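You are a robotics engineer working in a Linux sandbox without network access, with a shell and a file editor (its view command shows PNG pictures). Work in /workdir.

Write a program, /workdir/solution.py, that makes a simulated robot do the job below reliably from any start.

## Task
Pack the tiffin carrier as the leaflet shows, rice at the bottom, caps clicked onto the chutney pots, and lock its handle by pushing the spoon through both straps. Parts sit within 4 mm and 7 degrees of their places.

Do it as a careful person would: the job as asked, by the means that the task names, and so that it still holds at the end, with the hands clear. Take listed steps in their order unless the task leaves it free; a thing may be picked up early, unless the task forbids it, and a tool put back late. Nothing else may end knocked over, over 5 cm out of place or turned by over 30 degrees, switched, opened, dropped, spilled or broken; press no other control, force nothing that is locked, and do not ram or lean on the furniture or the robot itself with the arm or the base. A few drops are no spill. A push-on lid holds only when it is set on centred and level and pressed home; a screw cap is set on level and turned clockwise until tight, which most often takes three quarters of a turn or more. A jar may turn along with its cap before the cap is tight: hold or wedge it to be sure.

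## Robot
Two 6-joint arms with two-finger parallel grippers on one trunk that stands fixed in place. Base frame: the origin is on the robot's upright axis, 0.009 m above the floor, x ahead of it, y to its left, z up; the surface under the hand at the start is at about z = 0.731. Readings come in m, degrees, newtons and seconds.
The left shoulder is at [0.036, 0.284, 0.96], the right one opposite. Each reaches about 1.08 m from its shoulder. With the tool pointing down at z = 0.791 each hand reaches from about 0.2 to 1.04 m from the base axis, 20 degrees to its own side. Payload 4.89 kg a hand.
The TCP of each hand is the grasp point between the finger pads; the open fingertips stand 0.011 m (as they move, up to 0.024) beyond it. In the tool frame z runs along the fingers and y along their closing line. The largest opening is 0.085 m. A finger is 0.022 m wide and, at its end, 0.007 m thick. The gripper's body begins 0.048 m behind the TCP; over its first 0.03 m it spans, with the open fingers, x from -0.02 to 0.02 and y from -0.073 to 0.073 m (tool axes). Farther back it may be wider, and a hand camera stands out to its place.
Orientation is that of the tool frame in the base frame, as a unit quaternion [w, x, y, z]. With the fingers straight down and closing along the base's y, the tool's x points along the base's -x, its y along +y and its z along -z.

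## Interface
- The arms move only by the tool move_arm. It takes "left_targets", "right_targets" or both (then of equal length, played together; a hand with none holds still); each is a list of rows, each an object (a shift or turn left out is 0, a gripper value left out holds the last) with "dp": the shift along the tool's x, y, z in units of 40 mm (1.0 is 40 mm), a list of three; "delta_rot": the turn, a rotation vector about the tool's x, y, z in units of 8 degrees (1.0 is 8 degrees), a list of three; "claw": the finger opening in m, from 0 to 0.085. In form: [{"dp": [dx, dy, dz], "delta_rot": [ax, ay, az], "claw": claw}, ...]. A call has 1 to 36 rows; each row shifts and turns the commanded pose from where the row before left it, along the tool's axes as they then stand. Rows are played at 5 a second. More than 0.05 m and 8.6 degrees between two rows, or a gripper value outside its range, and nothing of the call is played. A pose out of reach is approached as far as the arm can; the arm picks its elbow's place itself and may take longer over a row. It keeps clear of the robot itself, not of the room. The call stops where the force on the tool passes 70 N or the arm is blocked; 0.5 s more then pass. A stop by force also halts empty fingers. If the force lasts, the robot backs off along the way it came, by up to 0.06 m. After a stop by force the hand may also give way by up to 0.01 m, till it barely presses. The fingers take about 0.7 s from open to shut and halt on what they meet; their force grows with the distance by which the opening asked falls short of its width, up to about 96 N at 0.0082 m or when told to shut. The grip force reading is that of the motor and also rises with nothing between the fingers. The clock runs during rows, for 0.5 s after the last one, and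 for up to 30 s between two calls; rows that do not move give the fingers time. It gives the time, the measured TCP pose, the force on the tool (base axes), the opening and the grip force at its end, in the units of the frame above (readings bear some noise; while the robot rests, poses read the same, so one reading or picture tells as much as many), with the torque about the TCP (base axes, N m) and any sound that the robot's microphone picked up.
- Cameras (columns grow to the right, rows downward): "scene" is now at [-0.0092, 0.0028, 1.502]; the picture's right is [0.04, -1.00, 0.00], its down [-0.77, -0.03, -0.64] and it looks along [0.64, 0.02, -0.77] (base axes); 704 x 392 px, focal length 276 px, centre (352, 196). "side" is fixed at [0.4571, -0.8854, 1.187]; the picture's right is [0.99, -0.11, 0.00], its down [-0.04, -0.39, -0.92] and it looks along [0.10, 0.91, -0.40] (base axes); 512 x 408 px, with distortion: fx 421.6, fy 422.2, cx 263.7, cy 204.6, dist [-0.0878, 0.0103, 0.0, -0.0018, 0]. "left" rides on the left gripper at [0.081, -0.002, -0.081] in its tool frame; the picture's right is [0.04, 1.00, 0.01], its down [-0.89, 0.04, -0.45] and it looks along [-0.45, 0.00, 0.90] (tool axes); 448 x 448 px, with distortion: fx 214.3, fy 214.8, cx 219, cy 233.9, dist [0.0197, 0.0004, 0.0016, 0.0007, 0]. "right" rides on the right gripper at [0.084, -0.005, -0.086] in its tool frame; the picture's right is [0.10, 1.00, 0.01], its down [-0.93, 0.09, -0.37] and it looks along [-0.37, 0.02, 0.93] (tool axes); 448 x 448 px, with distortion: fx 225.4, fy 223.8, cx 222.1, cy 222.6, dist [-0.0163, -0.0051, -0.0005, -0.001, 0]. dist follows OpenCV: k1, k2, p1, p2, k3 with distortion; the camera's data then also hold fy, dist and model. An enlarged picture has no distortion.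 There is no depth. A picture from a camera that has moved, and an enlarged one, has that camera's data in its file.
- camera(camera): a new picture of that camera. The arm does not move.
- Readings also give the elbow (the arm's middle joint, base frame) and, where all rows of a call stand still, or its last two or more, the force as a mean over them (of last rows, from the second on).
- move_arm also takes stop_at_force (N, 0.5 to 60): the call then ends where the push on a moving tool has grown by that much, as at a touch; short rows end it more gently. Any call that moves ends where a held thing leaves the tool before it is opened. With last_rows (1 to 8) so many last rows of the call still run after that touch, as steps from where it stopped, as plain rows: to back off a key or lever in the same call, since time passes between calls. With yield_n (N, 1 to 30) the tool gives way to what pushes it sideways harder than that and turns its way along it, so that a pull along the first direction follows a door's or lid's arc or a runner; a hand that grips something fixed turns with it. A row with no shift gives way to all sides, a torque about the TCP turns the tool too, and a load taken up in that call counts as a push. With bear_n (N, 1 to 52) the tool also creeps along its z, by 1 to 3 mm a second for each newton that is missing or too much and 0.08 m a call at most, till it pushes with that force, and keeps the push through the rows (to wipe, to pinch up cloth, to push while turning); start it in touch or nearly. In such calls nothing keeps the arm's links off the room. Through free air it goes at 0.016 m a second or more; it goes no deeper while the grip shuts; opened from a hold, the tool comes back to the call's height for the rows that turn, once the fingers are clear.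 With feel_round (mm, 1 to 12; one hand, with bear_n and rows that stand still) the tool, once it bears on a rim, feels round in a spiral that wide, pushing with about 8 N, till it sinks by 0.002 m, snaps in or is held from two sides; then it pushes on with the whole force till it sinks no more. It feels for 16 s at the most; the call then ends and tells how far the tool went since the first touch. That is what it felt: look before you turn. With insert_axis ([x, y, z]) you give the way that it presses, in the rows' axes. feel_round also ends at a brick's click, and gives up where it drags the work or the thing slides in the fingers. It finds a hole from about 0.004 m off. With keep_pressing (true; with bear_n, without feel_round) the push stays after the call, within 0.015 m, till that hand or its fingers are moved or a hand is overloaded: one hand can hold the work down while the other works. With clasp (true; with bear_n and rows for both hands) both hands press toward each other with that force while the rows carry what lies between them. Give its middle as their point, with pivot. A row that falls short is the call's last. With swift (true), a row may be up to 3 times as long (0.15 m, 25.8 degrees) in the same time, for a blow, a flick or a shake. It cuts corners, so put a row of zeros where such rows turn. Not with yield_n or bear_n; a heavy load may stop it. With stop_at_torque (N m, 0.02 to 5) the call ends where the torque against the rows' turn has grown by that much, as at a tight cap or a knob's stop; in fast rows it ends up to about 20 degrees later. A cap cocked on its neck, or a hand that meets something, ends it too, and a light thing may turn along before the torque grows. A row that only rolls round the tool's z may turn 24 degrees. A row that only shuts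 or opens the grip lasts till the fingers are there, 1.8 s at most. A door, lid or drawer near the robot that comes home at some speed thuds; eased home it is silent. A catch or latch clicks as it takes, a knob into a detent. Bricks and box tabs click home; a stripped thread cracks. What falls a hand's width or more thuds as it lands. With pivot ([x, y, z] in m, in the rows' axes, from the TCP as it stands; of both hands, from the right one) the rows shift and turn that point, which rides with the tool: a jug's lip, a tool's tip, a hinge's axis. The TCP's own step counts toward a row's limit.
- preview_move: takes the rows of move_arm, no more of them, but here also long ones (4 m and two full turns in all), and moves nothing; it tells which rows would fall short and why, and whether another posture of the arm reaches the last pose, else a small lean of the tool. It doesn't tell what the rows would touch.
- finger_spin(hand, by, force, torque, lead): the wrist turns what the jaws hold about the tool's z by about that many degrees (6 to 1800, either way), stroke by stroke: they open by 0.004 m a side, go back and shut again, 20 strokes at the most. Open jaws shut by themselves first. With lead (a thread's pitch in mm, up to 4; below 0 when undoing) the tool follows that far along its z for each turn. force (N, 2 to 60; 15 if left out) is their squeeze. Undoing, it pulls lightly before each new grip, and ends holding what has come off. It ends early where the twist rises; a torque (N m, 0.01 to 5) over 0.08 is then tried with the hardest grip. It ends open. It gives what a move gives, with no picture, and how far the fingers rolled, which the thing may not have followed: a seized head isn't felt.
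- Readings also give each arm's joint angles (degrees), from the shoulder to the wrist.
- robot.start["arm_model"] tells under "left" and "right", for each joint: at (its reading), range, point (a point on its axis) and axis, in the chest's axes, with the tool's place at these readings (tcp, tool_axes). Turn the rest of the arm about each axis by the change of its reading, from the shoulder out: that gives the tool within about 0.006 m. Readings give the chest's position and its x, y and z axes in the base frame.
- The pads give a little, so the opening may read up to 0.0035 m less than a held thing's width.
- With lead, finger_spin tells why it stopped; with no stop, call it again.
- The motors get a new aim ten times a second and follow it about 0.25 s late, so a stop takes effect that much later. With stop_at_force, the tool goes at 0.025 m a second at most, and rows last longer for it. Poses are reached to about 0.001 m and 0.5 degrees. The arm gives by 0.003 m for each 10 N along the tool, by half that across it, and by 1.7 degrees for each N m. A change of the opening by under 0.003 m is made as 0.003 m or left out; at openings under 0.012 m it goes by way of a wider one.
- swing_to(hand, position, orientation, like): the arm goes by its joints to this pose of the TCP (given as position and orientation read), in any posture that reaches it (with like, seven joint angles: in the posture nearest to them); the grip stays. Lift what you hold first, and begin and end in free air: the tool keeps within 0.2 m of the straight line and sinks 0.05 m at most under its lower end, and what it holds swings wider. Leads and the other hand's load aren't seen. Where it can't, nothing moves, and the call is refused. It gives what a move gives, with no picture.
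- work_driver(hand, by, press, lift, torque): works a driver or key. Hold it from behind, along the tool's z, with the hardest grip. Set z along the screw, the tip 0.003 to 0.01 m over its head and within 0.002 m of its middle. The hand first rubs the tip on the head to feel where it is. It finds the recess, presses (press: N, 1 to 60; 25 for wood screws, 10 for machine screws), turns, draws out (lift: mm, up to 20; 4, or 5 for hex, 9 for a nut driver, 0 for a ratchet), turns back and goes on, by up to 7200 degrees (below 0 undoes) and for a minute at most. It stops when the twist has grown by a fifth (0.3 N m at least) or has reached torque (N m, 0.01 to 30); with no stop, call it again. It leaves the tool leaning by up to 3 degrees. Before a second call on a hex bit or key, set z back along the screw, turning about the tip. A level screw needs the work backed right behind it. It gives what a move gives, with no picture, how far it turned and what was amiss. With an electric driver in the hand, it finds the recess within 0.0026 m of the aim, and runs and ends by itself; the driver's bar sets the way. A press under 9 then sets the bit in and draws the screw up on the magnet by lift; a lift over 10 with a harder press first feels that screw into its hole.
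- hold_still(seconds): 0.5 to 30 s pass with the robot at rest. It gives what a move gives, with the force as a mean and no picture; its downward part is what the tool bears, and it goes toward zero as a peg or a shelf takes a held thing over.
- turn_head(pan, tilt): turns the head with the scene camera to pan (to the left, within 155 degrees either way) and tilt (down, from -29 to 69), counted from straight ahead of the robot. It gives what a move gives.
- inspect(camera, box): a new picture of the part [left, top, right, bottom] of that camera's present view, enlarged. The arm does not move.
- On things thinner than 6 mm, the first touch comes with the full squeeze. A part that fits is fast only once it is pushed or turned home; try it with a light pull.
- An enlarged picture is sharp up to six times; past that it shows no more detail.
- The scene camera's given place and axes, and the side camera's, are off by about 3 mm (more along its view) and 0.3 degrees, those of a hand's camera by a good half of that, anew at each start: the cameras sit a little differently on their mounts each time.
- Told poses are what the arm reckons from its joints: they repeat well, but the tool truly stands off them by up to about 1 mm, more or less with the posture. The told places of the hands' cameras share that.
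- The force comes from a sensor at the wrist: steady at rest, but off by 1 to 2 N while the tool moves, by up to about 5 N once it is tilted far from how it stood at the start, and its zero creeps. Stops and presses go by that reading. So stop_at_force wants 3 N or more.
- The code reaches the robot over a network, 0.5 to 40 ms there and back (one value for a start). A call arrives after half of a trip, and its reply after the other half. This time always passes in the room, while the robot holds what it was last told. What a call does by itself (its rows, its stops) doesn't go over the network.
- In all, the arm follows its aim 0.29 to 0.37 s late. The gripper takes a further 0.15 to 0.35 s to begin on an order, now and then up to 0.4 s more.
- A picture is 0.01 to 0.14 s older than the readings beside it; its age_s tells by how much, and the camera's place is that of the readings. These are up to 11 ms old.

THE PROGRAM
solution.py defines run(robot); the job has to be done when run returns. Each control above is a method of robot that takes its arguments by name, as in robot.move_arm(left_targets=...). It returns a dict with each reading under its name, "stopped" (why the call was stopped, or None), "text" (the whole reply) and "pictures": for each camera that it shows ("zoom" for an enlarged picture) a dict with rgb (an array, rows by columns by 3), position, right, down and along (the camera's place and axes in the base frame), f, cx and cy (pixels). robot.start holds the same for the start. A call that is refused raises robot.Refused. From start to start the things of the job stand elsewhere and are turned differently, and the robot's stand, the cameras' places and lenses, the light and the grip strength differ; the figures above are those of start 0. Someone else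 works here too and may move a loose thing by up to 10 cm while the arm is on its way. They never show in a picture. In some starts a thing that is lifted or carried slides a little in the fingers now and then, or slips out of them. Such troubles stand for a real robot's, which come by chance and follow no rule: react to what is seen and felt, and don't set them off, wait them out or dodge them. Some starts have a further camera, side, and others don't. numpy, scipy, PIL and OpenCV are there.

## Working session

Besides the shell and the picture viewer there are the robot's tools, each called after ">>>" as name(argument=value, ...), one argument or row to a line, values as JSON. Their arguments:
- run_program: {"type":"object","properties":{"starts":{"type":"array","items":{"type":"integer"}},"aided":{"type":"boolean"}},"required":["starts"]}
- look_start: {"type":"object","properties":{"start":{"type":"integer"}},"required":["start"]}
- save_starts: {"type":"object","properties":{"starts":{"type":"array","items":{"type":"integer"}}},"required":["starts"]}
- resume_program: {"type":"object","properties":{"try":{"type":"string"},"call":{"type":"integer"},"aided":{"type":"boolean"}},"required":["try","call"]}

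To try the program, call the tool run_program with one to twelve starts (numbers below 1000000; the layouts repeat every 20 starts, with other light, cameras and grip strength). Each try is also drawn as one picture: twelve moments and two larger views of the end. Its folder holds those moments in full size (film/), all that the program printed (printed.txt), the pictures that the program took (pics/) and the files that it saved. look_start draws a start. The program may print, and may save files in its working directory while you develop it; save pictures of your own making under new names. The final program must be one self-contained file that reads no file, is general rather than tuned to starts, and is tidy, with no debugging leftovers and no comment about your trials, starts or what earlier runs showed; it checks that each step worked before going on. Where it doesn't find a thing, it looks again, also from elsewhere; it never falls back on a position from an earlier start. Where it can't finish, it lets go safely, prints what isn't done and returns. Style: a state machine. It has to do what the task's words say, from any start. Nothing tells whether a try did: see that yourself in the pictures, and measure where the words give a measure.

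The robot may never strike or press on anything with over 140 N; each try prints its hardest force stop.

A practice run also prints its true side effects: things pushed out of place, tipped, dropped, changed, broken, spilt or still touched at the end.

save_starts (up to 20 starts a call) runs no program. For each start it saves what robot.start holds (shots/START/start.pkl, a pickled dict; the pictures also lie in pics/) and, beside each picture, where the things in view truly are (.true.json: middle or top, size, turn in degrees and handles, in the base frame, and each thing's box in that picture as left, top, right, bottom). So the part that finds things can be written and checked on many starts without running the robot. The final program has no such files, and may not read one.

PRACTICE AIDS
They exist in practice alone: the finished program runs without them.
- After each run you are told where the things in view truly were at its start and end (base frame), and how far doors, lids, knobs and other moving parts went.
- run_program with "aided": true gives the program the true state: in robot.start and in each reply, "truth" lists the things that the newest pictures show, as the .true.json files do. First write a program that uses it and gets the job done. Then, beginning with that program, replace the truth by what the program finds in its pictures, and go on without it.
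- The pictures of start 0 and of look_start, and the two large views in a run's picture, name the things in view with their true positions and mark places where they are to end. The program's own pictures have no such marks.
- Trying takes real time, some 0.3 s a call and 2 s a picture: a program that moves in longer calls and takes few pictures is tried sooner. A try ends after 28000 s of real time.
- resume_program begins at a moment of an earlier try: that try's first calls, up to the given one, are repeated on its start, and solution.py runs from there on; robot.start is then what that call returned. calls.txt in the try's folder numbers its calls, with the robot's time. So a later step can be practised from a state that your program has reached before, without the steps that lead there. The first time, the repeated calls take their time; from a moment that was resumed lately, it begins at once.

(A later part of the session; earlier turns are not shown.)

```bash
cd /workdir && cat src/g_*.py src/h_*.py
```

```text
# -------------------------------------------------------------------------------------------------------- arms

class Arm:
    """One arm with its gripper and camera."""

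    ROW_SHIFT, ROW_TURN, ROWS_A_SECOND, ROWS_A_CALL = 40.0, 8.0, 5, 36
    ROOM_LEFT, ROOM_RIGHT = 535.0, 720.0    # how far the bench runs on beside the carrier
    BERTH = 170.0                           # how far camera and wrist stay from the other, parked hand

    def __init__(self, robot, name):
        self.robot, self.name = robot, name
        self.side = 1 if name == "left" else -1
        self.reading = robot.start
        self.goal = self.pose
        self.row_axes = self.pose.axes
        self.camera = Camera(robot, name, self.pose)

        model = robot.start["arm_model"][name]
        joints, axes = 1000 * np.array(model["point"]), np.array(model["axis"])
        self.shoulder = joints[0] + 1000 * np.array(robot.start["chest position"])
        self.span = sum(np.linalg.norm(np.cross(joints[b] - joints[a], axes[1])) for a, b in ((1, 3), (3, 4)))
        self.wrist_aside = (joints[5] - joints[0]) @ axes[1]
        self.wrist_link = abs((joints[6] - joints[5]) @ axes[5])
        self.hand_length = abs((1000 * np.array(model["tcp"]) - joints[5]) @ axes[6])
        self.parking = down().moved(self.shoulder + (440, self.wrist_aside, 220))
        self.neighbour = self.parking.p * (1, -1, 1)
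        self.board = turn(z=90)
        self.clicked = False

    @property
    def pose(self):
        w, x, y, z = self.reading[self.name + "_orientation"]
        return Pose(1000 * np.array(self.reading[self.name + "_position"]), Rotation.from_quat([x, y, z, w]).as_matrix())

    @property
    def opening(self):
        return min(1000 * self.reading[self.name + "_gripper_width"], WIDE_OPEN)

    @property
    def squeeze(self):
        return self.reading[self.name + "_grip_force"]

    @property
    def force(self):
        return np.array(self.reading[self.name + "_force"])

    @property
    def touched(self):
        return "force" in str(self.reading["stopped"])

    def posture(self, tool):
        """The arm's heading at a tool pose, the tool's turn against that, and where the forearm ends."""
        wrist = tool.p - self.hand_length * tool.axes[:, 2] - self.shoulder
        heading = np.arctan2(wrist[1], wrist[0]) - np.arcsin(np.clip(self.wrist_aside / np.hypot(*wrist[:2]), -1, 1))
        across = np.array([-np.sin(heading), np.cos(heading), 0])
        joint = wrist - self.wrist_link * unit(np.cross(tool.axes[:, 2], across)) - self.wrist_aside * across
        return np.degrees(heading), wrap((tool @ turn(y=180)).yaw - np.degrees(heading)), joint

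    def yaw(self, tool):
        """The tool's turn about the upright, counted the way round that the wrist turns."""
        return sum(self.posture(tool)[:2])

    def reaches(self, tool):
        """Whether a pose lies within the joints' ranges, and keeps the arm off walls and off the other arm."""
        _, twist, joint = self.posture(tool)
        gaps = tool @ [self.camera.mount.p, -self.hand_length * UP] - self.neighbour
        return (abs(twist) < 155 and np.hypot(*joint[:2]) > 130 and np.linalg.norm(joint) < self.span - 12
                and -self.ROOM_RIGHT < (self.board.inverse() @ (self.shoulder + joint))[0] < self.ROOM_LEFT
                and np.hypot(apart(gaps, 0), np.minimum(gaps[:, 2], 0)).min() > self.BERTH)

    def drawn_in(self, pose):
        """The pose, moved level towards the parking place until it is within reach."""
        inward = unit((self.parking.p - pose.p) * (1, 1, 0))
        return next((pose.moved(way * inward) for way in range(0, 200, 10) if self.reaches(pose.moved(way * inward))), pose)

    def steps(self, start, end, speed):
        """Poses along a straight line, one a row, turning the way round that the wrist allows."""
        yaws = self.yaw(start), self.yaw(end)
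        leans = [(down(yaw).inverse() @ pose).rotation for pose, yaw in zip((start, end), yaws)]
        swing = abs(yaws[1] - yaws[0]) + np.linalg.norm(leans[1] - leans[0])
        count = int(max(np.linalg.norm(end.p - start.p) * self.ROWS_A_SECOND / speed, swing / self.ROW_TURN)) + 1
        line = np.linspace(np.r_[start.p, leans[0], yaws[0]], np.r_[end.p, leans[1], yaws[1]], count + 1)
        return [(down(at[6]) @ turn(*at[3:6])).moved(at[:3]) for at in line[1:]]

    def row_to(self, pose, opening):
        """The row that takes the goal to a pose. The robot rounds each row, so the next makes up for that."""
        step = np.round((pose.p - self.goal.p) @ self.row_axes, 1)
        twist = np.round((self.goal.inverse() @ pose).rotation, 2)
        self.goal = self.goal.moved(self.row_axes @ step) @ turn(*twist)
        self.row_axes = self.row_axes @ turn(*twist).axes
        row = {"dp": (step / self.ROW_SHIFT).tolist(), "delta_rot": (twist / self.ROW_TURN).tolist()}
        return row if opening is None else {**row, "claw": float(np.clip(opening, 0, WIDE_OPEN)) / 1000}

    def play(self, rows, **options):
        """Plays rows and tells whether they ran to their end."""
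        self.reading = self.robot.move_arm(**{self.name + "_targets": rows}, **options)
        self.clicked |= "snap" in self.reading["text"].partition("heard:")[2]
        return not self.reading["stopped"] and "out of reach" not in self.reading["text"]

    def try_move(self, *poses, speed=200.0, opening=None, rest=1, **options):
        """Moves through the poses and tells whether the hand got there."""
        path = [self.goal]
        for pose in poses:
            path += self.steps(path[-1], pose, speed)
        path += path[-1:] * rest
        for first in range(1, len(path), self.ROWS_A_CALL):
            rows = [self.row_to(pose, opening) for pose in path[first:first + self.ROWS_A_CALL]]
            if not self.play(rows, **options):
                if np.abs([row["delta_rot"] for row in rows]).sum() * self.ROW_TURN > 0.2 or not self.touched:
                    self.goal, self.row_axes = self.pose, self.pose.axes
                self.goal = Pose(self.pose.p, self.goal.axes)
                return False
        return True

    def move(self, *poses, **options):
        """Moves through the poses into free air, and makes sure by the reading that the hand is there."""
        for way in (poses, poses[-1:], poses[-1:]):
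            if not self.try_move(*way, **options):
                break
            if np.linalg.norm(self.pose.p - self.goal.p) < 4:
                return
            self.goal = Pose(self.pose.p, self.goal.axes)
        raise Trouble(f"the {self.name} arm did not get where it was sent")

    def settle(self, pose, **options):
        """Goes to a pose close by, making up for what the arm stands off its goal."""
        self.goal = self.pose
        self.move(pose, speed=60, rest=2, **options)

    def feel(self, pose, force, speed=20.0, near=0.0):
        """Moves until the hand meets something that doesn't give; returns how far short of the pose it is."""
        short = np.inf
        while not self.try_move(pose, speed=speed, stop_at_force=force):
            before, short = short, np.linalg.norm(pose.p - self.pose.p)
            if not self.touched:
                raise Trouble(f"the {self.name} arm was stopped on its way")
            if short < near or short > before - 0.7:
                return short
        return 0.0

    def claw(self, opening):
        self.play([{"claw": float(np.clip(opening, 0, WIDE_OPEN)) / 1000}, {}, {}])

    def pinches(self, width):
        """Whether the fingers press on something about so wide. A light touch takes several readings to tell."""
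        forces = [self.squeeze]
        while len(forces) < 3 and sum(forces) < 1.05:
            self.play([{}])
            forces.append(self.squeeze)
        return sum(forces) > 1.05 and abs(self.opening - width) < 4.5 and self.opening > 1.5

    def view(self, point, radius):
        return self.camera.view(point, radius, self.pose, self.opening)

    def viewpoint(self, point, direction, distance, yaw):
        """The pose whose camera sees a point, clear of the fingers, from a direction."""
        direction = unit(np.array(direction, float))
        lean = turn(*np.degrees(np.arccos(direction[2])) * unit(np.cross(UP, direction)))
        return (lean @ down(yaw, 8)).moved(point + distance * direction) @ Pose(-self.camera.mount.p)


# ---------------------------------------------------------------------------------------------------- planning

@dataclass
class Hold:
    """How the parts of a kind are gripped and set down."""
    points: list            # the places between the pads, the best first; the fingers close along their y
    width: float
    squeeze: float          # how much less than the width the fingers are told
    bite: float             # how far the fingertips pass the point
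    below: float            # how far below the point a corner of a fingertip may reach
    pitches: tuple          # the leans of the hand that will do, the best first
    near: float = 3.0       # how far short of the seat it may come to rest and count as in
    drop: float = 0.0       # how far above the seat soft food is let go
    play: float = 10.0      # how far the fingers open to let go
    leans: tuple = (0,)     # the leans with which the part may be let go
    rises: tuple = (0, 3)   # how much higher it may be gripped where the fingertips lack room

    @property
    def soft(self):
        return self.drop > 0

    def grips(self, scale):
        """Each (cost, tool pose in the part's frame)."""
        for rise, (rank, point), pitch in product(self.rises, enumerate(self.points), self.pitches):
            lean = np.radians(abs(pitch))
            bite = min(self.bite * scale, (self.below * scale - 11 * np.sin(lean)) / np.cos(lean))
            point = Pose(scale * point.p, point.axes).raised(rise)
            cost = 0.15 * (rise + self.bite * scale - bite) + 0.04 * (rank // 2) + 0.004 * abs(pitch - self.pitches[0])
            yield cost, point @ down(0, pitch) @ shift(z=bite - finger_reach(self.width * scale))


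RIM_POINTS = [turn(z=yaw) @ shift(0, y, TIN_HEIGHT) for yaw in (0, 25, -25) for y in (61.3, -61.3)]
HOLDS = {
    RICE_TIN: Hold(RIM_POINTS, 3.5, 10, 13.2, 13.2, (0,), near=2),
    QUARTERED_TIN: Hold(RIM_POINTS, 3.5, 10, 17, 17, (0,), near=2),
    GREEN_TIN: Hold(RIM_POINTS, 3.5, 10, 17, 17, (0,), near=2),
    IDLI: Hold([shift(z=11.5)], 45.9, 1.5, 10, 10, (0, 12, -12, 22, -22),
               near=5, drop=1.5, play=1.6, leans=(0, 12, -12)),
    POT: Hold([shift(z=21)], 43, 2.2, 8, 9.5, (0, 8, -8, 16, -16), near=4.5, play=3.5),
    CAP: Hold([shift(z=8.5)], 48.8, 2.5, 6, 6, (0, 8, -8, 16, -16), near=2.7, play=3.5),
    LADDU: Hold([shift(z=15.5)], 31.5, 0.25, 9, 13, (0, 10, -10, 20, -20, 30, -30),
                near=5, drop=1.5, play=2.85, leans=(0, 10, -10)),
    LID: Hold([shift(z=16)], 47.3, 6, 4.8, 4.8, (0, 8, -8), near=2),
    HANDLE: Hold([shift(10, 0, 48)], 16.8, 9, 9, 20, (45, 55, 35), near=8),
    SPOON: Hold([shift(77.5, 0, 7.3)], 28.6, 29, 9, 14, (52, 46, 40), near=4, rises=(0, 4, 8, 9)),
}


@dataclass
class Step:
    """A line of the leaflet: a part, the earlier step whose part carries it, and its seat on that part."""
    name: str
    kind: Kind
    base: str
    seat: Pose


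STEPS = [
    Step("rice tin", RICE_TIN, "frame", shift(z=FRAME_FLOOR)),
    Step("quartered tin", QUARTERED_TIN, "rice tin", shift(z=TIN_PITCH)),
    *(Step(f"idli {n}", IDLI, "quartered tin", turn(z=135 + 90 * n) @ shift(36.5, 0, TIN_FLOOR)) for n in (1, 2, 3, 4)),
    Step("green tin", GREEN_TIN, "quartered tin", shift(z=TIN_PITCH)),
    *(Step(f"pot {n}", POT, "green tin", shift(0, y, TIN_FLOOR)) for n, y in ((1, -31.5), (2, 31.5))),
    *(Step(f"cap {n}", CAP, f"pot {n}", shift(z=22.2)) for n in (1, 2)),
    *(Step(f"laddu {n}", LADDU, "green tin", shift(x, 0, TIN_FLOOR)) for n, x in ((1, 38.7), (2, -38.7))),
    Step("lid", LID, "green tin", shift(z=TIN_HEIGHT - 3.4)),
    Step("handle", HANDLE, "frame", shift(z=HANDLE_SEAT)),
    Step("spoon", SPOON, "handle", shift(-17, 0, 4.3) @ turn(z=180)),
]


LIFT, OPEN_TO_TAKE, SPOON_STROKE = 45 * UP, 10.0, 166.0
SURROUNDS = {IDLI: DIVIDER_TOP, LADDU: LINER_TOP}   # what the fingertips have to stay above in the tins


@dataclass
class Visit:
    """A way for the hand to a goal: freely down to the hover, by feel from there on."""
    cost: float
    goal: Pose
    way: np.ndarray         # from the goal to the hover
    rest: Pose = None       # where the part then is

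    @property
    def hover(self):
        return self.goal.moved(self.way)


def cheapest(choices):
    return min((choice for choice in choices if choice and choice.cost < np.inf), key=attrgetter("cost"), default=None)


def aloft(arm, bench, tool, load=None):
    """The pose raised until hand and load are at the safe height, with room for the load to sag.

    Where the reach is short, that room is given up and the hand leans towards the shoulder.
    """
    load = np.zeros((1, 3)) if load is None else load
    low = min(lowest_point(tool, 10), (tool @ load)[:, 2].min())
    axis = unit(np.cross(UP, arm.shoulder - tool.p))
    for lean, sag in [(0, 8), (0, 4)] + [(lean, lean) for lean in range(0, 16, 3)]:
        dip = np.linalg.norm(load, axis=1).max() * np.sin(np.radians(sag))
        pose = Pose(tool.p, turn(*lean * axis).axes @ tool.axes).raised(max(bench.safe_height + dip - low, 0))
        if arm.reaches(pose):
            break
    return pose


def risk(obstacles, tools, opening):
    """A cost that grows as the hand comes near things, and is infinite where it would touch one."""
    gaps = np.min([clearances(obstacles, tool, opening) for tool in tools], axis=0)
    return np.inf if gaps.min(initial=20) < 1 else np.exp(-gaps / 4).sum()


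def safest(arm, bench, part, visits, opening, load=None):
    """The visit that costs least once its risk and the wrist's turn are counted in, if any can be made."""
    obstacles, twist = visits and bench.obstacles(visits[0].goal.p, part), arm.posture(arm.goal)[1]
    visits = [replace(visit, cost=visit.cost + 0.0004 * abs(arm.posture(visit.goal)[1] - twist)) for visit in visits
              if arm.reaches(visit.goal) and arm.reaches(visit.hover)]
    bounds = [visit.cost + risk(obstacles, [visit.goal], opening) for visit in visits]
    best = None
    for index in np.argsort(bounds):
        if bounds[index] >= (best.cost - 0.01 if best else np.inf):
            break
        visit = visits[index]
        top = aloft(arm, bench, visit.hover, load)
        if arm.reaches(top):
            path = arm.steps(top, visit.hover, 150) + arm.steps(visit.hover, visit.goal, 90)
            best = cheapest([best, replace(visit, cost=visit.cost + risk(obstacles, path, opening))])
    return best


def ways_in(bench, kind, seat, goal):
    """The ways from a goal to its hover that suit a kind of part."""
    if not bench.in_carrier(seat.p):
        return [LIFT]
    if kind is SPOON:
        return [seat.axes[:, 0] * SPOON_STROKE * bench.scale]
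    if not kind.small:
        return [bench.frame.pose @ (UP * (STRAP_TOP * bench.scale + 8)) - seat.p]
    height = (30 if kind is CAP else 50) * bench.scale
    return [UP * height] + [unit(UP - goal.axes[:, 2]) * height] * (kind is IDLI)


def plan_release(arm, bench, part, seat, grip):
    """The safest way to set a part on a seat, given the tool's pose in the part's frame."""
    kind, hold, scale = part.kind, HOLDS[part.kind], bench.scale
    pivot, visits, inside = Pose(3 * UP, grip.axes), [], bench.in_carrier(seat.p)
    floor = scale * (SURROUNDS.get(kind, -np.inf) - TIN_FLOOR) if inside else bench.board.p[2] - seat.p[2]
    for lean in hold.leans:
        leant = pivot @ turn(y=lean) @ pivot.inverse()
        height = max(0.15 * abs(lean) + hold.drop, floor + 2.2 - lowest_point(leant @ grip, hold.width * scale))
        for yaw in range(0, 360, kind.period if (inside or kind is SPOON) and kind.period else 15):
            rest = seat.raised(height) @ turn(z=yaw) @ leant
            visits += [Visit(0.006 * abs(lean) + 0.02 * max(height, 0), rest @ grip, way, rest) for way in ways_in(bench, kind, seat, rest @ grip)]
    return safest(arm, bench, part, visits, hold.width * scale + hold.play, grip.inverse() @ (scale * kind.solid))


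def alike(tool, other):
    return np.linalg.norm(tool.p - other.p) < 5 and abs(tool.axes[:, 1] @ other.axes[:, 1]) > 0.94


def plan_take(arm, bench, part, seat):
    """The safest way to take a part so that it can then be set on a seat. Grasps that failed before cost more."""
    kind, hold, scale = part.kind, HOLDS[part.kind], bench.scale
    best, floor = None, min(bench.table, bench.solid(part)[:, 2].min())
    for cost, grip in hold.grips(scale):
        if best and cost >= best.cost:
            continue
        goals = [part.pose @ turn(z=yaw) @ grip for yaw in range(0, 360, kind.period or 15)]
        visits = [Visit(cost + 0.2 * sum(alike(goal, tried) for tried in part.grasps), goal, LIFT)
                  for goal in goals if lowest_point(goal, hold.width * scale) > floor + 1]
        take = safest(arm, bench, part, visits, hold.width * scale + OPEN_TO_TAKE, grip.inverse() @ (scale * kind.solid))
        release = take and take is cheapest([best, take]) and plan_release(arm, bench, part, seat, grip)
        if release:
            best = cheapest([best, replace(take, cost=take.cost + release.cost)])
    return best


def plan_press(arm, bench, cap):
    """The safest way to bring the shut fingertips, or their lower edge if the hand leans, onto a cap's middle."""
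    top = cap.pose.levelled().raised(11 * bench.scale)
    visits = [Visit(0.02 * abs(pitch), top @ down(yaw, pitch) @ shift(11 * np.sign(pitch), 0, -finger_reach(0)), 20 * UP)
              for yaw, pitch in product(range(0, 360, 15), (0, 10, -10))]
    return safest(arm, bench, cap, visits, 0)


SWINGS = sorted(range(-165, 181, 15), key=abs)


def vantages(arm, bench, point, directions, distance=300, yaw=None):
    """Poses from which an arm's camera sees a point, leaning the directions towards the arm as far as need be."""
    inward = unit((arm.parking.p - point) * (1, 1, 0))
    leaflets = [bench.solid(part) for part in bench.parts if part.kind is LEAFLET]
    yaw = arm.yaw(arm.goal) if yaw is None else yaw

    def free(pose):
        return (arm.reaches(pose) and lowest_point(pose, 10) > bench.safe_height
                and clearances(leaflets, pose, WIDE_OPEN).min(initial=20) >= 20)

    for lean in np.arange(0, 1.5, 0.15):
        poses, last = [], yaw
        for direction in np.array(directions):
            pose = next(filter(free, (arm.viewpoint(point, direction + lean * inward, distance + further, last + change)
                                      for further in (0, 40, 90) for change in SWINGS)), None)
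            if not pose:
                break
            poses, last = poses + [pose], arm.yaw(pose)
        else:
            return poses
    raise Trouble(f"the {arm.name} camera can't get a view of that place")
```

```bash
cd /workdir && sed -n 1,290p src/i_*.py
```

```text
# ----------------------------------------------------------------------------------------------------- the job

class State(Enum):
    SURVEY = auto()
    CALIBRATE = auto()
    CHOOSE = auto()
    SEARCH = auto()
    LOOK = auto()
    PLAN = auto()
    TAKE = auto()
    AIM = auto()
    PLACE = auto()
    THREAD = auto()
    PRESS = auto()
    CHECK = auto()
    RECOVER = auto()
    FINISH = auto()


SURFACE_GUESS = 740.0
TROUBLES_A_STEP = 12
DODGES = np.r_[circle(0, 0, 1), circle(1.5, 0, 4), circle(2.8, 0, 8)]   # where to try next when a part catches
SPOON_LEGS = (138, 3.5), (24, 20), (0, 3.5)     # how far the spoon has yet to go after each push, and its speed
CALIBRATION_VIEWS = [((0, 0, 1), 270, 0), ((-0.5, 0, 1), 290, 0), ((0, -0.5, 1), 300, -90), ((0.35, 0, 1), 290, -45),
                     ((0, 0.5, 1), 300, 0), ((-0.2, 0, 1), 280, 90), ((0, 0, 1), 430, 45)]


class Packer:
    """The state machine. Each state is the method of its name, which returns the next state or raises Trouble."""

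    def __init__(self, robot):
        self.robot = robot
        self.head = Camera(robot, "scene")
        self.arms = [Arm(robot, "left"), Arm(robot, "right")]
        self.bench = None
        self.packed = {}        # the parts in place, by the name of their step
        self.troubles = 0       # in the present step
        self.part = None        # the part at work,
        self.seat = None        # where it is going,
        self.visit = None       # how the hand gets to it or to its seat,
        self.held = None        # and its pose in the tool frame while it is gripped
        self.way_out = []       # the poses that lead the hand back to the safe height

    def run(self, state=State.SURVEY):
        while state:
            try:
                state = getattr(self, state.name.lower())()
            except (Trouble, self.robot.Refused) as trouble:
                print(f"{self.step.name if self.step else 'end'}: {trouble}")
                self.troubles += 1
                state = state is not State.FINISH and (State.RECOVER if self.troubles < TROUBLES_A_STEP else State.FINISH)
        undone = [step.name for step in STEPS if step.name not in self.packed]
        print("Not done: " + ", ".join(undone) if undone else "The tiffin carrier is packed and locked.")

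    # ---- states

    def survey(self):
        """Finds the frame, the leaflet and the loose parts roughly, from afar."""
        for arm in self.arms:
            arm.move(arm.parking)
        for eye, y in product([self.head] + self.arms, (0, 250, -250)):
            sights = [(eye.view(middle, 180), middle, (170, 200)) for middle in lattice((520, 800), y, SURFACE_GUESS)]
            frame = best_of(find for sight, scale in product(sights, span(0.9, 1.16, 0.02))
                            for find in recognise(FRAME, *sight, scale))
            if frame:
                break
        else:
            raise Trouble("the frame is nowhere to be seen")
        self.bench = bench = Bench(frame.pose, frame.scale)
        behind = bench.board @ (0, -170, 0)
        leaflet = best_of(recognise(LEAFLET, self.head.view(behind, 230), behind, (100, 170), 1.0))
        bench.parts.append(Part(LEAFLET, leaflet.pose if leaflet else Pose(behind), loose=False))
        self.move_in()
        bench.notice(self.head_sights())
        return State.CALIBRATE

    def calibrate(self):
        """Learns how each hand's camera sits, and the size of the parts, from views round a tin."""
        bench, scales, frame_views = self.bench, [], []
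        for arm in self.arms:
            self.use(arm)
            tins = [part for part in bench.loose() if part.kind in TINS]
            if not tins:
                raise Trouble("no tin is to be seen")
            tin = min(tins, key=lambda part: apart(part.pose.p, arm.shoulder))
            views = [self.views(self.middle(tin), 95, [direction], distance, yaw)[0]
                     for direction, distance, yaw in CALIBRATION_VIEWS]
            found = fit(ANY_TIN, views, triangulate(ANY_TIN, views, tin.pose, bench.scale, 30), bench.scale,
                        (8, 8, 8, 0, 0, 0, 0.03, 2, 2, 2, 0.2, 0.2, 0.2), (6, 4, 3, 2, 1, 0.6, 0.6))
            if found.quality < 0.5:
                raise Trouble(f"the views of the {arm.name} camera don't agree")
            arm.camera.correction = arm.camera.correction @ found.correction
            scales.append(found.scale)
            bench.anchor(Pose((*bench.board.p[:2], found.pose.p[2]), bench.board.axes), np.mean(scales))
            frame_views += self.stereo(Part(FRAME, bench.board.raised(60)), 130)
        found = measure(FRAME, frame_views, bench.board, bench.scale, 30)
        if found.quality < 0.4:
            raise Trouble("the frame isn't where it seemed to be")
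        bench.anchor(found.pose, bench.scale)
        self.move_in()
        self.packed["frame"] = bench.frame
        return State.CHOOSE

    def choose(self):
        if not self.step:
            return State.FINISH
        parts = self.bench.loose(self.step.kind)
        if not parts:
            return State.SEARCH
        self.part = min(parts, key=lambda part: (not self.bench.in_carrier(part.pose.p), part.tries))
        self.part.tries += 1
        return State.LOOK

    def search(self):
        """Looks for a missing part with the head's camera, then with the hands' cameras all over the bench."""
        bench = self.bench
        self.travel(self.arm.parking)
        bench.notice(self.head_sights())
        for x, y in product((400, 150, -150, -400), (-150, 30, 210)):
            if bench.loose(self.step.kind):
                break
            self.use(self.arms[x < 0])
            middle = bench.board @ (x, y, 0)
            bench.notice([(self.views(middle, 200, [UP], 400)[0], middle, (140, 170))])
        if not bench.loose(self.step.kind):
            raise Trouble("it is nowhere to be seen")
        return State.CHOOSE

    def look(self):
        """Measures the part and its neighbours."""
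        bench, part = self.bench, self.part
        self.use(self.arms[bool(bench.aside(part.pose.p) < 0) or part.kind is SPOON])
        if part.kind.small and bench.in_carrier(part.pose.p):
            self.look_into_carrier()
        views = self.stereo(part, part.kind.radius / 2 + 100)
        bench.notice([(view, np.r_[part.pose.p[:2], bench.board.p[2]], (120, 120)) for view in views])
        for other in bench.loose():
            if apart(other.pose.p, part.pose.p) < other.kind.radius / 2 + part.kind.radius / 2 + 85:
                if bench.in_carrier(other.pose.p):
                    guess = other.pose.raised(self.true_seat().p[2] - other.pose.p[2])
                    found = measure(other.kind.on_any_ground, views, guess, bench.scale, seated=True)
                else:
                    found = measure(other.kind, views, other.pose, bench.scale)
                likely = other is part or abs(found.pose.p[2] - other.pose.p[2]) < 16
                if found.quality > 0.45 and likely and bench.vacant(found.pose.p, other):
                    other.pose = found.pose
                elif other is part:
                    bench.parts.remove(part)
        if part not in bench.parts:
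            raise Trouble("it isn't where it was last seen")
        return self.accept() if self.sits_right() else State.PLAN

    def plan(self):
        """Chooses hand and grip. A part that no grip gets to its seat goes to a free spot first."""
        bench, part = self.bench, self.part
        arms = [arm for arm in self.arms if arm.side * bench.aside(part.pose.p) > -200]
        for self.seat in (self.true_seat(), bench.free_spot(part)):
            visits = [plan_take(arm, bench, part, self.seat) for arm in arms]
            for arm, visit in zip(arms, visits):
                if visit and arm is not self.arm:
                    visit.cost += 0.15
            self.visit = cheapest(visits)
            if self.visit:
                self.use(next(arm for arm, visit in zip(arms, visits) if visit is self.visit))
                return State.TAKE
        raise Trouble("no hand can get at it")

    def take(self):
        arm, part, scale = self.arm, self.part, self.bench.scale
        grip = part.pose.inverse() @ self.visit.goal
        part.grasps += (self.visit.goal,)
        self.approach(self.visit, grip.inverse() @ (scale * part.kind.solid), HOLDS[part.kind].width * scale + OPEN_TO_TAKE)
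        view = arm.view(self.middle(part), part.kind.radius * scale + 15)
        found = fit(part.kind, [view], part.pose, scale, (1, 1, 1, 0, 0, 0.5 * bool(part.kind.period)))
        if found.quality < 0.4:
            raise Trouble("it has moved")
        part.pose = found.pose
        part.home = part.home or part.pose
        goal = part.pose @ grip
        arm.settle(goal.moved(0.7 * LIFT))
        if arm.feel(goal, 4, speed=12, near=3) > 3:
            raise Trouble("the fingers met something")
        self.close_on(HOLDS[part.kind])
        error = arm.pose.inverse() @ goal
        self.held = turn(y=error.rotation[1]).moved(error.p * (1, 0, 1)) @ grip.inverse()
        if part.kind is SPOON and part.pose.p[2] > self.bench.board.p[2] + TIN_HEIGHT:
            self.way_out = [pose.moved(part.pose.axes[:, 0] * SPOON_STROKE * scale) for pose in (goal, self.way_out[1])]
        if arm.feel(self.way_out[0], 9 if part.kind in TINS else 5, speed=25):
            self.let_go(OPEN_TO_TAKE)
            self.way_out = [aloft(arm, self.bench, arm.goal)]
            raise Trouble("it doesn't come free")
        self.way_out.pop(0)
        self.measure_load()
        self.withdraw()
        return State.AIM

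    def aim(self):
        """Measures the seat with the hand turned as it will be there, so that the camera's errors cancel."""
        arm, bench = self.arm, self.bench
        self.find_way_in()
        if bench.in_carrier(self.seat.p):
            base = self.packed[self.step.base]
            base = Part(STRAPS, base.pose) if self.part.kind is HANDLE else base
            tool = Pose(axes=self.visit.goal.axes)
            ahead, views = np.arcsin(tool.axes[2, 0]) / (5 if self.part.kind is SPOON else 2) + 0.05, []
            for side in (0.25, -0.25):
                back = tool @ unit(np.array([np.sin(ahead), side, -np.cos(ahead)]))
                pose = tool.moved(self.middle(base) + 200 * back) @ Pose(-arm.camera.mount.p)
                pose = pose.moved(back * (aloft(arm, bench, pose, self.load).p[2] - pose.p[2]) / back[2])
                self.travel(arm.drawn_in(aloft(arm, bench, pose, self.load)), rest=2)
                views.append(arm.view(self.middle(base), 125 if base.kind is FRAME else base.kind.radius * 1.2 + 20))
            self.remeasure(base, views)
            self.seat = self.true_seat()
        self.measure_load()
        self.find_way_in()
        return State.THREAD if self.part.kind is SPOON and bench.in_carrier(self.seat.p) else State.PLACE

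    def place(self):
        arm, hold = self.arm, HOLDS[self.part.kind]
        self.approach(self.visit, self.load)
        arm.settle(self.visit.hover)
        self.land(self.visit, hold)
        self.part.pose = self.visit.rest.levelled()
        self.let_go(hold.play)
        self.withdraw()
        if not self.bench.in_carrier(self.seat.p):
            raise Trouble("it was set aside for a better grip")
        return State.CHECK

    def thread(self):
        """Pushes the spoon through one strap after the other, lined up before each with the head's camera."""
        arm, seat, scale = self.arm, self.seat, self.bench.scale
        self.approach(self.visit, self.load)
        neck, misses = shift(x=58 * scale), 0
        for _ in range(30):
            to_go = self.measure_spoon()
            if abs(to_go) < 1.3:
                self.part.pose = seat
                self.let_go(HOLDS[SPOON].play)
                self.withdraw()
                return State.CHECK
            aside, up, _ = DODGES[misses % len(DODGES)] / 2.7
            aim = seat @ neck @ turn(0, up, aside) @ neck.inverse() @ self.held.inverse()
            stop, speed = next(leg for leg in SPOON_LEGS if leg[0] < max(to_go - 5, 1))
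            back = scale * seat.axes[:, 0]
            arm.settle(aim.moved(to_go * back))
            self.way_out[0] = aim.moved(SPOON_STROKE * back)
            if not arm.try_move(aim.moved(stop * back), speed=speed, stop_at_force=3):
                arm.move(arm.goal.moved(5 * back), speed=20, rest=2)
                misses += 1
        raise Trouble("it doesn't go through the straps")

    def check(self):
        """Looks whether the part sits where the leaflet has it."""
        part, scale = self.part, self.bench.scale
        views = self.look_into_carrier() if part.kind.small else self.close_ups(part)
        if part.kind is SPOON:
            self.remeasure(self.packed["handle"], views)
        found = measure(part.kind.on_any_ground, views, self.true_seat(), scale, 12, twist=6, seated=True)
        if found.quality < 0.4:
            raise Trouble("it isn't to be seen in its place")
        part.pose = found.pose
        if not self.sits_right():
            raise Trouble("it doesn't sit right")
        return self.accept()

    def press(self):
        """Presses a cap with the fingertips, harder and harder, until it clicks."""
        for arm in sorted(self.arms, key=lambda arm: arm is not self.arm):
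            if visit := plan_press(arm, self.bench, self.part):
                break
        else:
            raise Trouble("no hand can press it")
        self.use(arm)
        self.approach(visit, None, 0)
        arm.feel(visit.goal.raised(-4), 3, speed=7, near=8)
        for force in (20, 35, 52):
            if not self.clicked:
                arm.play([{}] * 10, bear_n=force)
        arm.goal = Pose(arm.pose.p, arm.goal.axes)
        if not self.clicked:
            raise Trouble("it didn't click")
        self.tick_off()
        self.withdraw()
        self.look_into_carrier()
        return State.CHOOSE
```

```bash
cd /workdir && sed -n 290,540p src/i_*.py; cat dev/log.py; cat tools/d.py; cat tmp/p1.py
```

```text
    def recover(self):
        """Brings the hand back to the safe height, and goes on with the part or looks for it anew."""
        self.get_clear()
        if not self.packed:
            return State.SURVEY
        if not self.held:
            return State.CHOOSE
        if self.troubles % 3 == 0:
            self.seat = self.bench.free_spot(self.part)
        return State.AIM

    def finish(self):
        """Sets down what is still held, and takes the hand away."""
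        self.get_clear()
        if self.held:
            self.seat = self.bench.free_spot(self.part)
            self.find_way_in()
            self.approach(self.visit, self.load)
            self.arm.feel(self.visit.goal, 4, speed=10, near=5)
            self.let_go(OPEN_TO_TAKE)
            self.withdraw()
        self.travel(self.arm.parking)

    # ---- what is being done

    @property
    def step(self):
        """The next step. A part that already lies in the carrier goes to the nearest of its kind's free seats."""
        undone, part = [step for step in STEPS if step.name not in self.packed], self.part
        if undone and part and part.loose and part.kind is undone[0].kind and self.bench.in_carrier(part.pose.p):
            return min((step for step in undone if step.kind is part.kind),
                       key=lambda step: apart(self.true_seat(step).p, part.pose.p))
        return undone[0] if undone else None

    @property
    def load(self):
        return self.held @ (self.bench.scale * self.part.kind.solid)

    def middle(self, part):
        return part.pose @ (UP * part.kind.level * self.bench.scale)

    def true_seat(self, step=None):
        step = step or self.step
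        return self.packed[step.base].pose.levelled() @ Pose(step.seat.p * self.bench.scale, step.seat.axes)

    @property
    def clicked(self):
        return any(arm.clicked for arm in self.arms)

    def sits_right(self):
        if self.part.kind is CAP and self.clicked and self.bench.in_carrier(self.part.pose.p):
            return True
        error = self.true_seat().inverse() @ self.part.pose
        return np.linalg.norm(error.p) < 4 and error.tilt < (7 if self.part.kind.small else 2)

    def accept(self):
        return State.PRESS if self.part.kind is CAP else self.tick_off()

    def find_way_in(self):
        """Plans the way to the seat, or else to a free spot, from where the part can be gripped anew."""
        self.visit = plan_release(self.arm, self.bench, self.part, self.seat, self.held.inverse())
        if not self.visit:
            self.seat = self.bench.free_spot(self.part)
            self.visit = plan_release(self.arm, self.bench, self.part, self.seat, self.held.inverse())
        if not self.visit:
            raise Trouble("the hand can't get it to its place")

    def tick_off(self):
        self.part.loose = False
        self.packed[self.step.name] = self.part
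        self.troubles = 0
        for arm in self.arms:
            arm.clicked = False
        return State.CHOOSE

    # ---- seeing

    def head_sights(self):
        middles = self.bench.board @ lattice((370, 0, -370), (-130, 170), 0)
        return [(self.head.view(middle, 180), middle, (170, 210)) for middle in middles]

    def views(self, point, radius, directions, distance=300, yaw=None):
        views = []
        for pose in vantages(self.arm, self.bench, point, directions, distance, yaw):
            self.travel(pose, rest=2)
            views.append(self.arm.view(point, radius))
        return views

    def stereo(self, part, radius, spread=0.28):
        """Two views from above, past the carrier's sides; after each trouble from somewhat elsewhere."""
        point, board = self.middle(part), self.bench.board
        outward = board.axes[:, 0] if self.bench.in_carrier(point) else point - board.p
        outward = part.pose.axes[:, 0] if part.kind is SPOON else outward
        change = (0, 25, -25)[self.troubles % 3]
        across = turn(z=change) @ (spread * unit(np.cross(UP, outward)))
        return self.views(point, radius, [UP + across, UP - across], 260, self.arm.yaw(self.arm.goal) + 2 * change)

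    def close_ups(self, part):
        return self.stereo(part, part.kind.radius * self.bench.scale + 15, spread=0.2 if part.kind.small or part.kind in TINS else 0.28)

    def look_into_carrier(self):
        """Views of the top tin, which is measured anew in them."""
        tin = [part for part in self.packed.values() if part.kind in TINS][-1]
        views = self.close_ups(tin)
        self.remeasure(tin, views)
        return views

    def remeasure(self, part, views):
        """Brings a part of the carrier, and what lies in it, up to date: the stack shifts a little as it grows."""
        scale, frame = self.bench.scale, self.bench.frame
        kind = SEATED_HANDLE if part.kind is HANDLE else part.kind.on_any_ground
        guesses = [part.pose]
        if kind is not STRAPS:
            guesses.append(triangulate(kind, views, part.pose, scale, 12, height_known=True))
        slack = 3, 3, {FRAME: 0, STRAPS: 0, SEATED_HANDLE: 0.2}.get(kind, 3), 0, 0, 1.5 * bool(kind.period)
        found = refit(kind, views, guesses, scale, slack)
        if found.quality < 0.3:
            raise Trouble(f"the {part.kind.name} isn't to be seen in its place")
        for content in self.bench.contents(part):
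            content.pose = found.pose @ part.pose.inverse() @ content.pose
        part.pose = found.pose
        if kind in TINS:
            centred = Pose((*part.pose.p[:2], frame.pose.p[2]), part.pose.axes)
            found = refit(STRAPS, views, [frame.pose, centred], scale, (2, 1, 0, 0, 0, 1))
        if kind in (*TINS, STRAPS) and found.quality > 0.5:
            frame.pose = found.pose

    def still_holds(self):
        """Sees how the part sits in the fingers, if it still does. The grip on soft food is too light to go by."""
        arm, kind, scale = self.arm, self.part.kind, self.bench.scale
        view = arm.view(arm.pose @ self.held @ (UP * kind.level * scale), 1.3 * kind.radius * scale + 5)
        found = measure_held(kind, [view], arm.pose, self.held, scale)
        if found.quality > 0.58:
            self.held = arm.pose.inverse() @ found.pose
        return found.quality > 0.45 and HOLDS[kind].soft or arm.pinches(HOLDS[kind].width * scale)

    def measure_spoon(self):
        """Sees how the spoon lies against the handle; returns how far it has yet to go."""
        arm, scale = self.arm, self.bench.scale
        if not arm.pinches(HOLDS[SPOON].width * scale):
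            raise Trouble("it slipped out of the fingers")
        view = self.head.view(self.seat @ (70, 0, 0), 115)
        found = sight_spoon(view, self.packed["handle"].pose, arm.pose @ self.held, scale)
        if found.quality > 0.45:
            self.held = arm.pose.inverse() @ found.pose
        return (self.seat.inverse() @ arm.pose @ self.held).p[0] / scale

    def measure_load(self):
        if not self.still_holds():
            raise Trouble("it slipped out of the fingers")

    # ---- moving

    def move_in(self):
        """Tells the arms where the bench is, and parks them beside the carrier."""
        board = self.bench.board
        for arm in self.arms:
            beside, arm.neighbour = board @ lattice((330 * arm.side, -330 * arm.side), board.p[0] - 420, 440)
            arm.board, arm.parking = board, down().moved(beside)
            arm.move(arm.parking)

    def use(self, arm):
        if arm is not self.arm:
            self.travel(self.arm.parking)
            self.arm = arm

    def travel(self, pose, **options):
        """Moves the hand through free air, on a way that stays within reach."""
        arm, speed = self.arm, 140 if self.held else 200
        arm.move(*map(arm.drawn_in, arm.steps(arm.goal, pose, speed)[:-1]), pose, speed=speed, **options)

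    def approach(self, visit, load, opening=None):
        top = aloft(self.arm, self.bench, visit.hover, load)
        self.travel(top, opening=opening)
        self.way_out = [top]
        self.arm.move(visit.hover, speed=100, rest=2)
        self.way_out = [visit.hover, top]

    def withdraw(self):
        while self.way_out:
            self.arm.move(self.way_out[0], speed=50 if len(self.way_out) > 1 else 120)
            self.way_out.pop(0)

    def close_on(self, hold):
        """Closes in two goes, as fast fingers dent.

        Jaws that are sent a millimetre past their first touch press hard, so soft food is felt for in small steps.
        """
        width = hold.width * self.bench.scale
        for tighter in 0.2 * self.part.slips + 0.35 * np.arange(10 if hold.soft else 1):
            opening = width - hold.squeeze - tighter
            if width > 12:
                self.arm.claw(max(opening + 3.2, width + 1.3 - tighter))
            self.arm.claw(opening)
            if self.arm.pinches(width):
                return
        self.arm.claw(width + OPEN_TO_TAKE)
        raise Trouble("the fingers didn't get hold of it")

    def let_go(self, play):
        """Opens no wider than need be, so that the pads guide what drops."""
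        self.held = None
        for wider in (0, 3):
            self.arm.claw(HOLDS[self.part.kind].width * self.bench.scale + play + wider)
            if self.arm.squeeze < 1.2:
                break

    def land(self, visit, hold):
        """Feels the way into the seat, making up for what the part slides in the fingers.

        Where the part catches on an edge, it tries again a little to the side.
        """
        arm, back = self.arm, unit(visit.way)
        across = unit(np.cross(back, (1, 0, 0)))
        dodges = DODGES @ [across, np.cross(back, across), back]
        near = hold.near if self.bench.in_carrier(self.seat.p) else 25
        beyond = 0 if hold.soft else 8
        aim, load, misses = visit.goal, self.load, 0
        for _ in dodges:
            self.measure_load()
            if np.linalg.norm(self.load - load, axis=1).max() > 2:
                aim, load, misses = visit.rest @ self.held.inverse(), self.load, 0
                if np.linalg.norm((aim.inverse() @ visit.goal).rotation) > 4:
                    raise Trouble("it has turned in the fingers")
            goal = aim.moved(dodges[misses])
            arm.move(goal.moved(back * (back @ (arm.goal.p - goal.p))), speed=20)
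            short = arm.feel(goal.moved(-beyond * back), 4, speed=7, near=near + beyond) - beyond
            if beyond and not arm.touched:
                raise Trouble("it finds nothing to rest on")
            if short < near:
                return
            arm.move(goal.moved((short + 3) * back), speed=20, rest=2)
            misses += 1
        raise Trouble("it doesn't go into its place")

    def get_clear(self):
        if self.held and not self.still_holds():
            fallen = (self.arm.pose @ self.held).levelled()
            level = self.true_seat() if self.bench.in_carrier(fallen.p) else self.bench.board
            self.part.pose = fallen.raised(level.p[2] - fallen.p[2])
            self.part.slips += 1
            self.let_go(HOLDS[self.part.kind].play)
        self.withdraw()


def run(robot):
    Packer(robot).run()


# ---- development wrapper (never part of the final file)
import pickle, time, traceback, sys
LOG, FITS, TRACE = [], [], []
np.set_printoptions(precision=1, suppress=True, linewidth=200)
TRUTH = {}
NAMES = {"rice tin": "rice", "quartered tin": "quartered", "green tin": "green", "pot": "chutney", "straps": "frame", "tin": " tin"}


def say(*a):
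    TRACE.append("%4d " % (len(LOG) - 1) + " ".join(str(x) for x in a))


def slim(reply):
    out = dict(reply)
    out["pictures"] = {k: dict(p, rgb=cv2.imencode(".jpg", p["rgb"][..., ::-1], [1, 97, cv2.IMWRITE_JPEG_SAMPLING_FACTOR, cv2.IMWRITE_JPEG_SAMPLING_FACTOR_444])[1]) for k, p in reply.get("pictures", {}).items()}
    return out


class Tap:
    def __init__(self, robot):
        self._robot, self.start, self.Refused = robot, robot.start, robot.Refused
        LOG.append(("start", {}, slim(robot.start)))

    def __getattr__(self, name):
        def call(**kw):
            try:
                reply = getattr(self._robot, name)(**kw)
            except self.Refused as e:
                LOG.append((name, kw, {"refused": str(e)})); say("REFUSED", e)
                raise
            LOG.append((name, kw, slim(reply)))
            if reply.get("pictures"): TRUTH["now"] = reply.get("truth") or []
            if name == "move_arm":
                h = "left" if "left_targets" in kw else "right"; rows = kw[h + "_targets"]
                extra = [l[:110] for l in reply["text"].split("\n") if "heard" in l or "reach" in l]
                if reply["stopped"] or extra or "dp" not in rows[0] or "stop_at_force" in kw and len(rows) < 36:
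                    say("   ", h[0], {k: v for k, v in kw.items() if "targets" not in k} or "", "claw %.1f" % (1000 * rows[0]["claw"]) if "claw" in rows[0] else "", 1000 * np.array(reply[h + "_position"]), "F", reply[h + "_force"], "w %.1f g %.1f" % (1000 * reply[h + "_gripper_width"], reply[h + "_grip_force"]),
                        ("TOUCH" if "as much as was asked" in reply["stopped"] else reply["stopped"][:200]) if reply["stopped"] else "", extra or "")
            return reply
        return call


def versus(kind, pose, scale):
    ts = [t for t in TRUTH.get("now", []) if NAMES.get(kind.name, kind.name) in t["name"] and t["size"][0] < .26]
    if not ts: return ""
    t = min(ts, key=lambda t: np.linalg.norm(1000 * np.array(t["centre"]) - pose @ (0, 0, 500 * t["size"][2])))
    d = pose @ (0, 0, 500 * t["size"][2]) - 1000 * np.array(t["centre"])
    return "| err %s yaw %s tilt* %s" % (d, "%.1f" % wrap(pose.yaw - t["yaw"], 180) if kind.period else "-", t["tilt"])


_vi = View.__init__
def _view_init(self, picture, correction, tool=None, opening=None):
    _vi(self, picture, correction, tool, opening)
    self.info = (len(LOG) - 1, (correction.p, correction.axes), tool and (tool.p, tool.axes), opening)
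View.__init__ = _view_init


def _spy(f):
    def g(kind, views, guess, scale, *a, **k):
        r = f(kind, views, guess, scale, *a, **k)
        who = sys._getframe(1).f_code.co_name
        if hasattr(Packer, who):
            FITS.append(dict(who=who, kind=kind.name, views=[v.info for v in views], guess=(guess.p, guess.axes), pose=(r.pose.p, r.pose.axes), scale=r.scale, quality=r.quality, truth=TRUTH.get("now")))
            say("  #%d" % (len(FITS) - 1), who, kind.name, "q %.2f" % r.quality, r.pose.p, "d", r.pose.p - guess.p, "yaw %.1f tilt %.1f" % (r.pose.yaw, r.pose.tilt), "s %.4f" % r.scale if r.scale != scale else "", versus(kind, r.pose, scale))
        return r
    return g
fit, measure = _spy(fit), _spy(measure)
_rf = refit
def refit(kind, views, guesses, scale, slack):
    def remeasure(): return _spy(lambda *a: _rf(kind, views, guesses, scale, slack))(kind, views, guesses[0], scale)
    return remeasure()
_mh = measure_held
def measure_held(kind, views, tool, held, scale):
    def measure_load(): return _spy(lambda *a: _mh(kind, views, tool, held, scale))(kind, views, tool @ held, scale)
    return measure_load()

_ss = sight_spoon
def sight_spoon(view, handle, spoon, scale):
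    def measure_spoon(): return _spy(lambda *a: _ss(view, handle, spoon, scale))(SPOON, [view], spoon, scale)
    before = view.pose
    r = measure_spoon(); c = before.inverse() @ view.pose
    FITS[-1]["views"] = [(view.info[0], (c.p, c.axes), None, None)]; FITS[-1]["handle"] = (handle.p, handle.axes)
    e = handle.inverse() @ r.pose
    say("      rel tip", e @ (-99 * scale, 0, 0) / scale, "neck", e @ (58 * scale, 0, 0) / scale)
    return r


import io, base64, zlib
SNAPS = {}
def freeze(packer, name):
    class P(pickle.Pickler):
        def persistent_id(self, o):
            if isinstance(o, Kind): return ("kind", o.name)
            if isinstance(o, Tap): return ("robot", 0)
            if isinstance(o, type) and globals().get(o.__name__) is o: return ("class", o.__name__)
            if isinstance(o, np.ndarray) and o.ndim == 3 and o.dtype == np.uint8: return ("rgb", o.shape)
    b = io.BytesIO(); P(b, 1 + 1).dump((packer, name)); return zlib.compress(b.getvalue())
def thaw(blob, robot):
    class U(pickle.Unpickler):
        def persistent_load(self, i):
            return {"kind": lambda: next(k for k in globals().values() if isinstance(k, Kind) and k.name == i[1]), "robot": lambda: robot, "class": lambda: globals()[i[1]], "rgb": lambda: np.zeros(i[1], np.uint8)}[i[0]]()
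    return U(io.BytesIO(zlib.decompress(blob))).load()
RESUME = None


def _state(name):
    f = getattr(Packer, name)
    def g(self):
        t = time.process_time()
        if name in ("choose", "take", "aim", "place", "thread", "check", "press", "recover"): SNAPS[len(LOG) - 1] = freeze(self, name)
        if name != "choose": say(name.upper(), self.step and self.step.name, self.arm.name if name in ("take", "look") else "")
        try:
            return f(self)
        except Trouble as e:
            say("!! TROUBLE", e); raise
        finally:
            if name in ("plan", "aim") and self.visit:
                g_ = self.visit.goal
                say("    cost %.2f" % self.visit.cost, g_.p, "yaw %.0f pitch %.1f roll %.1f" % ((g_ @ turn(y=180)).yaw, np.degrees(np.arcsin(g_.axes[2, 0])), np.degrees(np.arcsin(g_.axes[2, 1]))), "way", self.visit.way, "cpu %.1f" % (time.process_time() - t))
            if name in ("survey", "search") and self.bench: say("    parts", len(self.bench.loose()))
    setattr(Packer, name, g)
for _s in State: _state(_s.name.lower())

_run = run


def run(robot):
    t0 = time.time()
    try:
        if RESUME:
            packer, name = thaw(base64.b64decode(RESUME[min(RESUME, key=lambda t: abs(t - robot.start["time_s"]))]), Tap(robot))
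            packer.run(State[name.upper()])
        else:
            _run(Tap(robot))
    except Exception:
        say(traceback.format_exc()); print(traceback.format_exc()[-600:])
    finally:
        pickle.dump((LOG, FITS, SNAPS), open("log.pkl", "wb"))
        open("trace.txt", "w").write("\n".join(TRACE) + "\n")
        print("real %.0f s, cpu %.0f s, calls %d" % (time.time() - t0, time.process_time(), len(LOG)))
import sys,pickle,glob,fnmatch,json,types
import numpy as np,cv2
np.set_printoptions(precision=2,suppress=True,linewidth=200)
for _f in sorted(glob.glob('/workdir/src/*.py')): exec(compile(open(_f).read(),_f,'exec'))
def data(run):
    return pickle.load(open(run+'/data.pkl','rb'))
def mkview(e,corr=Pose()):
    return View(e['pic'],corr,e['tool'] and Pose(*e['tool']),e['opening'])
def sheet(ims,cols,out='/workdir/tmp/a.png',k=1):
    if k!=1: ims=[cv2.resize(i,None,fx=k,fy=k,interpolation=cv2.INTER_AREA) for i in ims]
    rows=[ims[i:i+cols] for i in range(0,len(ims),cols)]
    W=max(sum(i.shape[1] for i in r) for r in rows); Hh=sum(max(i.shape[0] for i in r) for r in rows)
    M=np.zeros((Hh,W,3),np.uint8); y=0
    for r in rows:
        x=0
        for i in r: M[y:y+i.shape[0],x:x+i.shape[1]]=i if i.ndim==3 else i[...,None]; x+=i.shape[1]
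        y+=max(i.shape[0] for i in r)
    cv2.imwrite(out,M[...,::-1])
def label(im,t):
    im=np.ascontiguousarray(im).copy(); cv2.putText(im,str(t),(3,16),0,0.55,(255,255,0),1); return im
def kind_of(name):
    for k,K in (('rice','RICE_TIN'),('quartered','QUARTERED_TIN'),('green','GREEN_TIN'),('frame','FRAME'),('idli','IDLI'),('chutney','POT'),('cap','CAP'),('laddu','LADDU'),('lid','LID'),('handle','HANDLE'),('spoon','SPOON')):
        if k in name: return globals()[K]
def tpose(t): return turn(z=t.get('yaw',0)).moved(1000*np.array(t['centre'])-(0,0,500*t['size'][2]))
def draw(v,kind,pose,scale,k=1,col=(0,255,0),im=None):
    im=cv2.resize(v.rgb,None,fx=k,fy=k,interpolation=cv2.INTER_CUBIC) if im is None else im
    o=kind.seen(pose,scale,v.pose.p); vis=v.shows(o.points)
    for u,s in zip((v.pixels(o.points)+.5)*k-.5,vis):
        if abs(u).max()<5000: cv2.circle(im,(int(round(u[0])),int(round(u[1]))),1,col if s else (255,0,0),-1)
    return im
RUNS=sorted(glob.glob('/workdir/runs/01[67]_*'),key=lambda r:r[-1])
def things_of(D):
    out={}
    for e in D:
        for t in e['truth'] or []:
            if t['size'][0]<.25: out[t['name'],tuple(np.round(t['centre'],2))]=t
    return list(out.values())
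CAL=pickle.load(open('/workdir/tmp/cal.pkl','rb'))
def cview(r,e): return mkview(e,Pose(*CAL[r[-1],e['cam']][:2]) if e['cam']!='scene' else Pose())
CAL0=pickle.load(open('/workdir/tmp/cal0.pkl','rb'))
def old(run):
    return {e['tag']:e for e in pickle.load(open('/workdir/runs/%s_start0/log.pkl'%run,'rb'))}
def oview(e):
    c=CAL0.get(e['cam'],np.zeros(6)); corr=turn(*np.degrees(c[3:6])).moved(1000*c[:3])
    return View(e['pic'],corr,otool(e) if e['cam']==e['hand'] else None,min(85,1000*e['w']))
def otool(e): return Pose(1000*e['p'],e['R'])

def runlog(r):
    r=glob.glob('/workdir/runs/'+r+'*')[0]
    return pickle.load(open(r+'/log.pkl','rb'))
def lview(LOG,info):
    i,corr,tool,opening=info
    p=dict(LOG[i][2]['pictures']['zoom']); p['rgb']=cv2.imdecode(p['rgb'],1)[...,::-1].copy()
    return View(p,Pose(*corr),tool and Pose(*tool),opening)
KINDS={k.name:k for k in list(globals().values()) if isinstance(k,Kind)}
def fviews(L,n):
    f=L[1][n]; return KINDS[f['kind']],[lview(L[0],i) for i in f['views']],Pose(*f['guess']),Pose(*f['pose']),f['scale']
def truth_near(F,kind,p):
    ts=[t for t in F['truth'] or [] if kind_of(t['name']) is kind and t['size'][0]<.26]
    return min(ts,key=lambda t:np.linalg.norm(1000*np.array(t['centre'])-p.p),default=None)
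def supportfn(kind,v,pose,s,reach=1.2):
    o=kind.seen(pose,s,v.pose.p); o=o[v.shows(o.points)]
    a,e,st=nearest_edges(v,o,kind.tint,reach); ok=st>2
    n=a@pose.axes; n*=np.sign(np.sum(n*(pose.inverse()@o.points-UP*kind.level*s),1))[:,None]
    return np.degrees(np.arcsin(n[ok,2])),(e*np.sum(n*(a@pose.axes),1))[ok]/s
def binned(x,y,edges):
    x,y=np.concatenate(x),np.concatenate(y)
    return ' '.join('%d:%.2f'%((a+b)/2,np.median(y[(x>=a)&(x<b)])) for a,b in zip(edges,edges[1:]) if ((x>=a)&(x<b)).sum()>8)
import io,zlib
def snap(run,call=None,L=None):
    S=(L or runlog(run))[2]
    if call is None: return sorted(S)
    class U(pickle.Unpickler):
        def persistent_load(self, i):
            return {"kind": lambda: KINDS[i[1]], "robot": lambda: None, "class": lambda: globals()[i[1]], "rgb": lambda: np.zeros(i[1], np.uint8)}[i[0]]()
    return U(io.BytesIO(zlib.decompress(S[max(c for c in S if c<=call)]))).load()[0]
import sys,time; sys.path.insert(0,'/workdir/tools')
from d import *
def show(v):
    g_=v.goal; print("cost %.2f" % v.cost, g_.p, "yaw %.0f pitch %.1f roll %.1f" % ((g_ @ turn(y=180)).yaw, np.degrees(np.arcsin(g_.axes[2, 0])), np.degrees(np.arcsin(g_.axes[2, 1]))))
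for r,c in (('021_start2',228),('021_start3',220),('021_start4',551)):
    P=snap(r,c); t=time.time()
    try:
        P.plan(); show(P.visit); grip=P.part.pose.inverse()@P.visit.goal; print(grip.p, grip.axes[2], lowest_point(P.visit.goal,45)-P.bench.table,time.time()-t)
        v=plan_release(P.arm,P.bench,P.part,P.seat,grip); show(v); print(v.rest.p-P.seat.p, v.rest.tilt)
    except Trouble as e: print(e)
```

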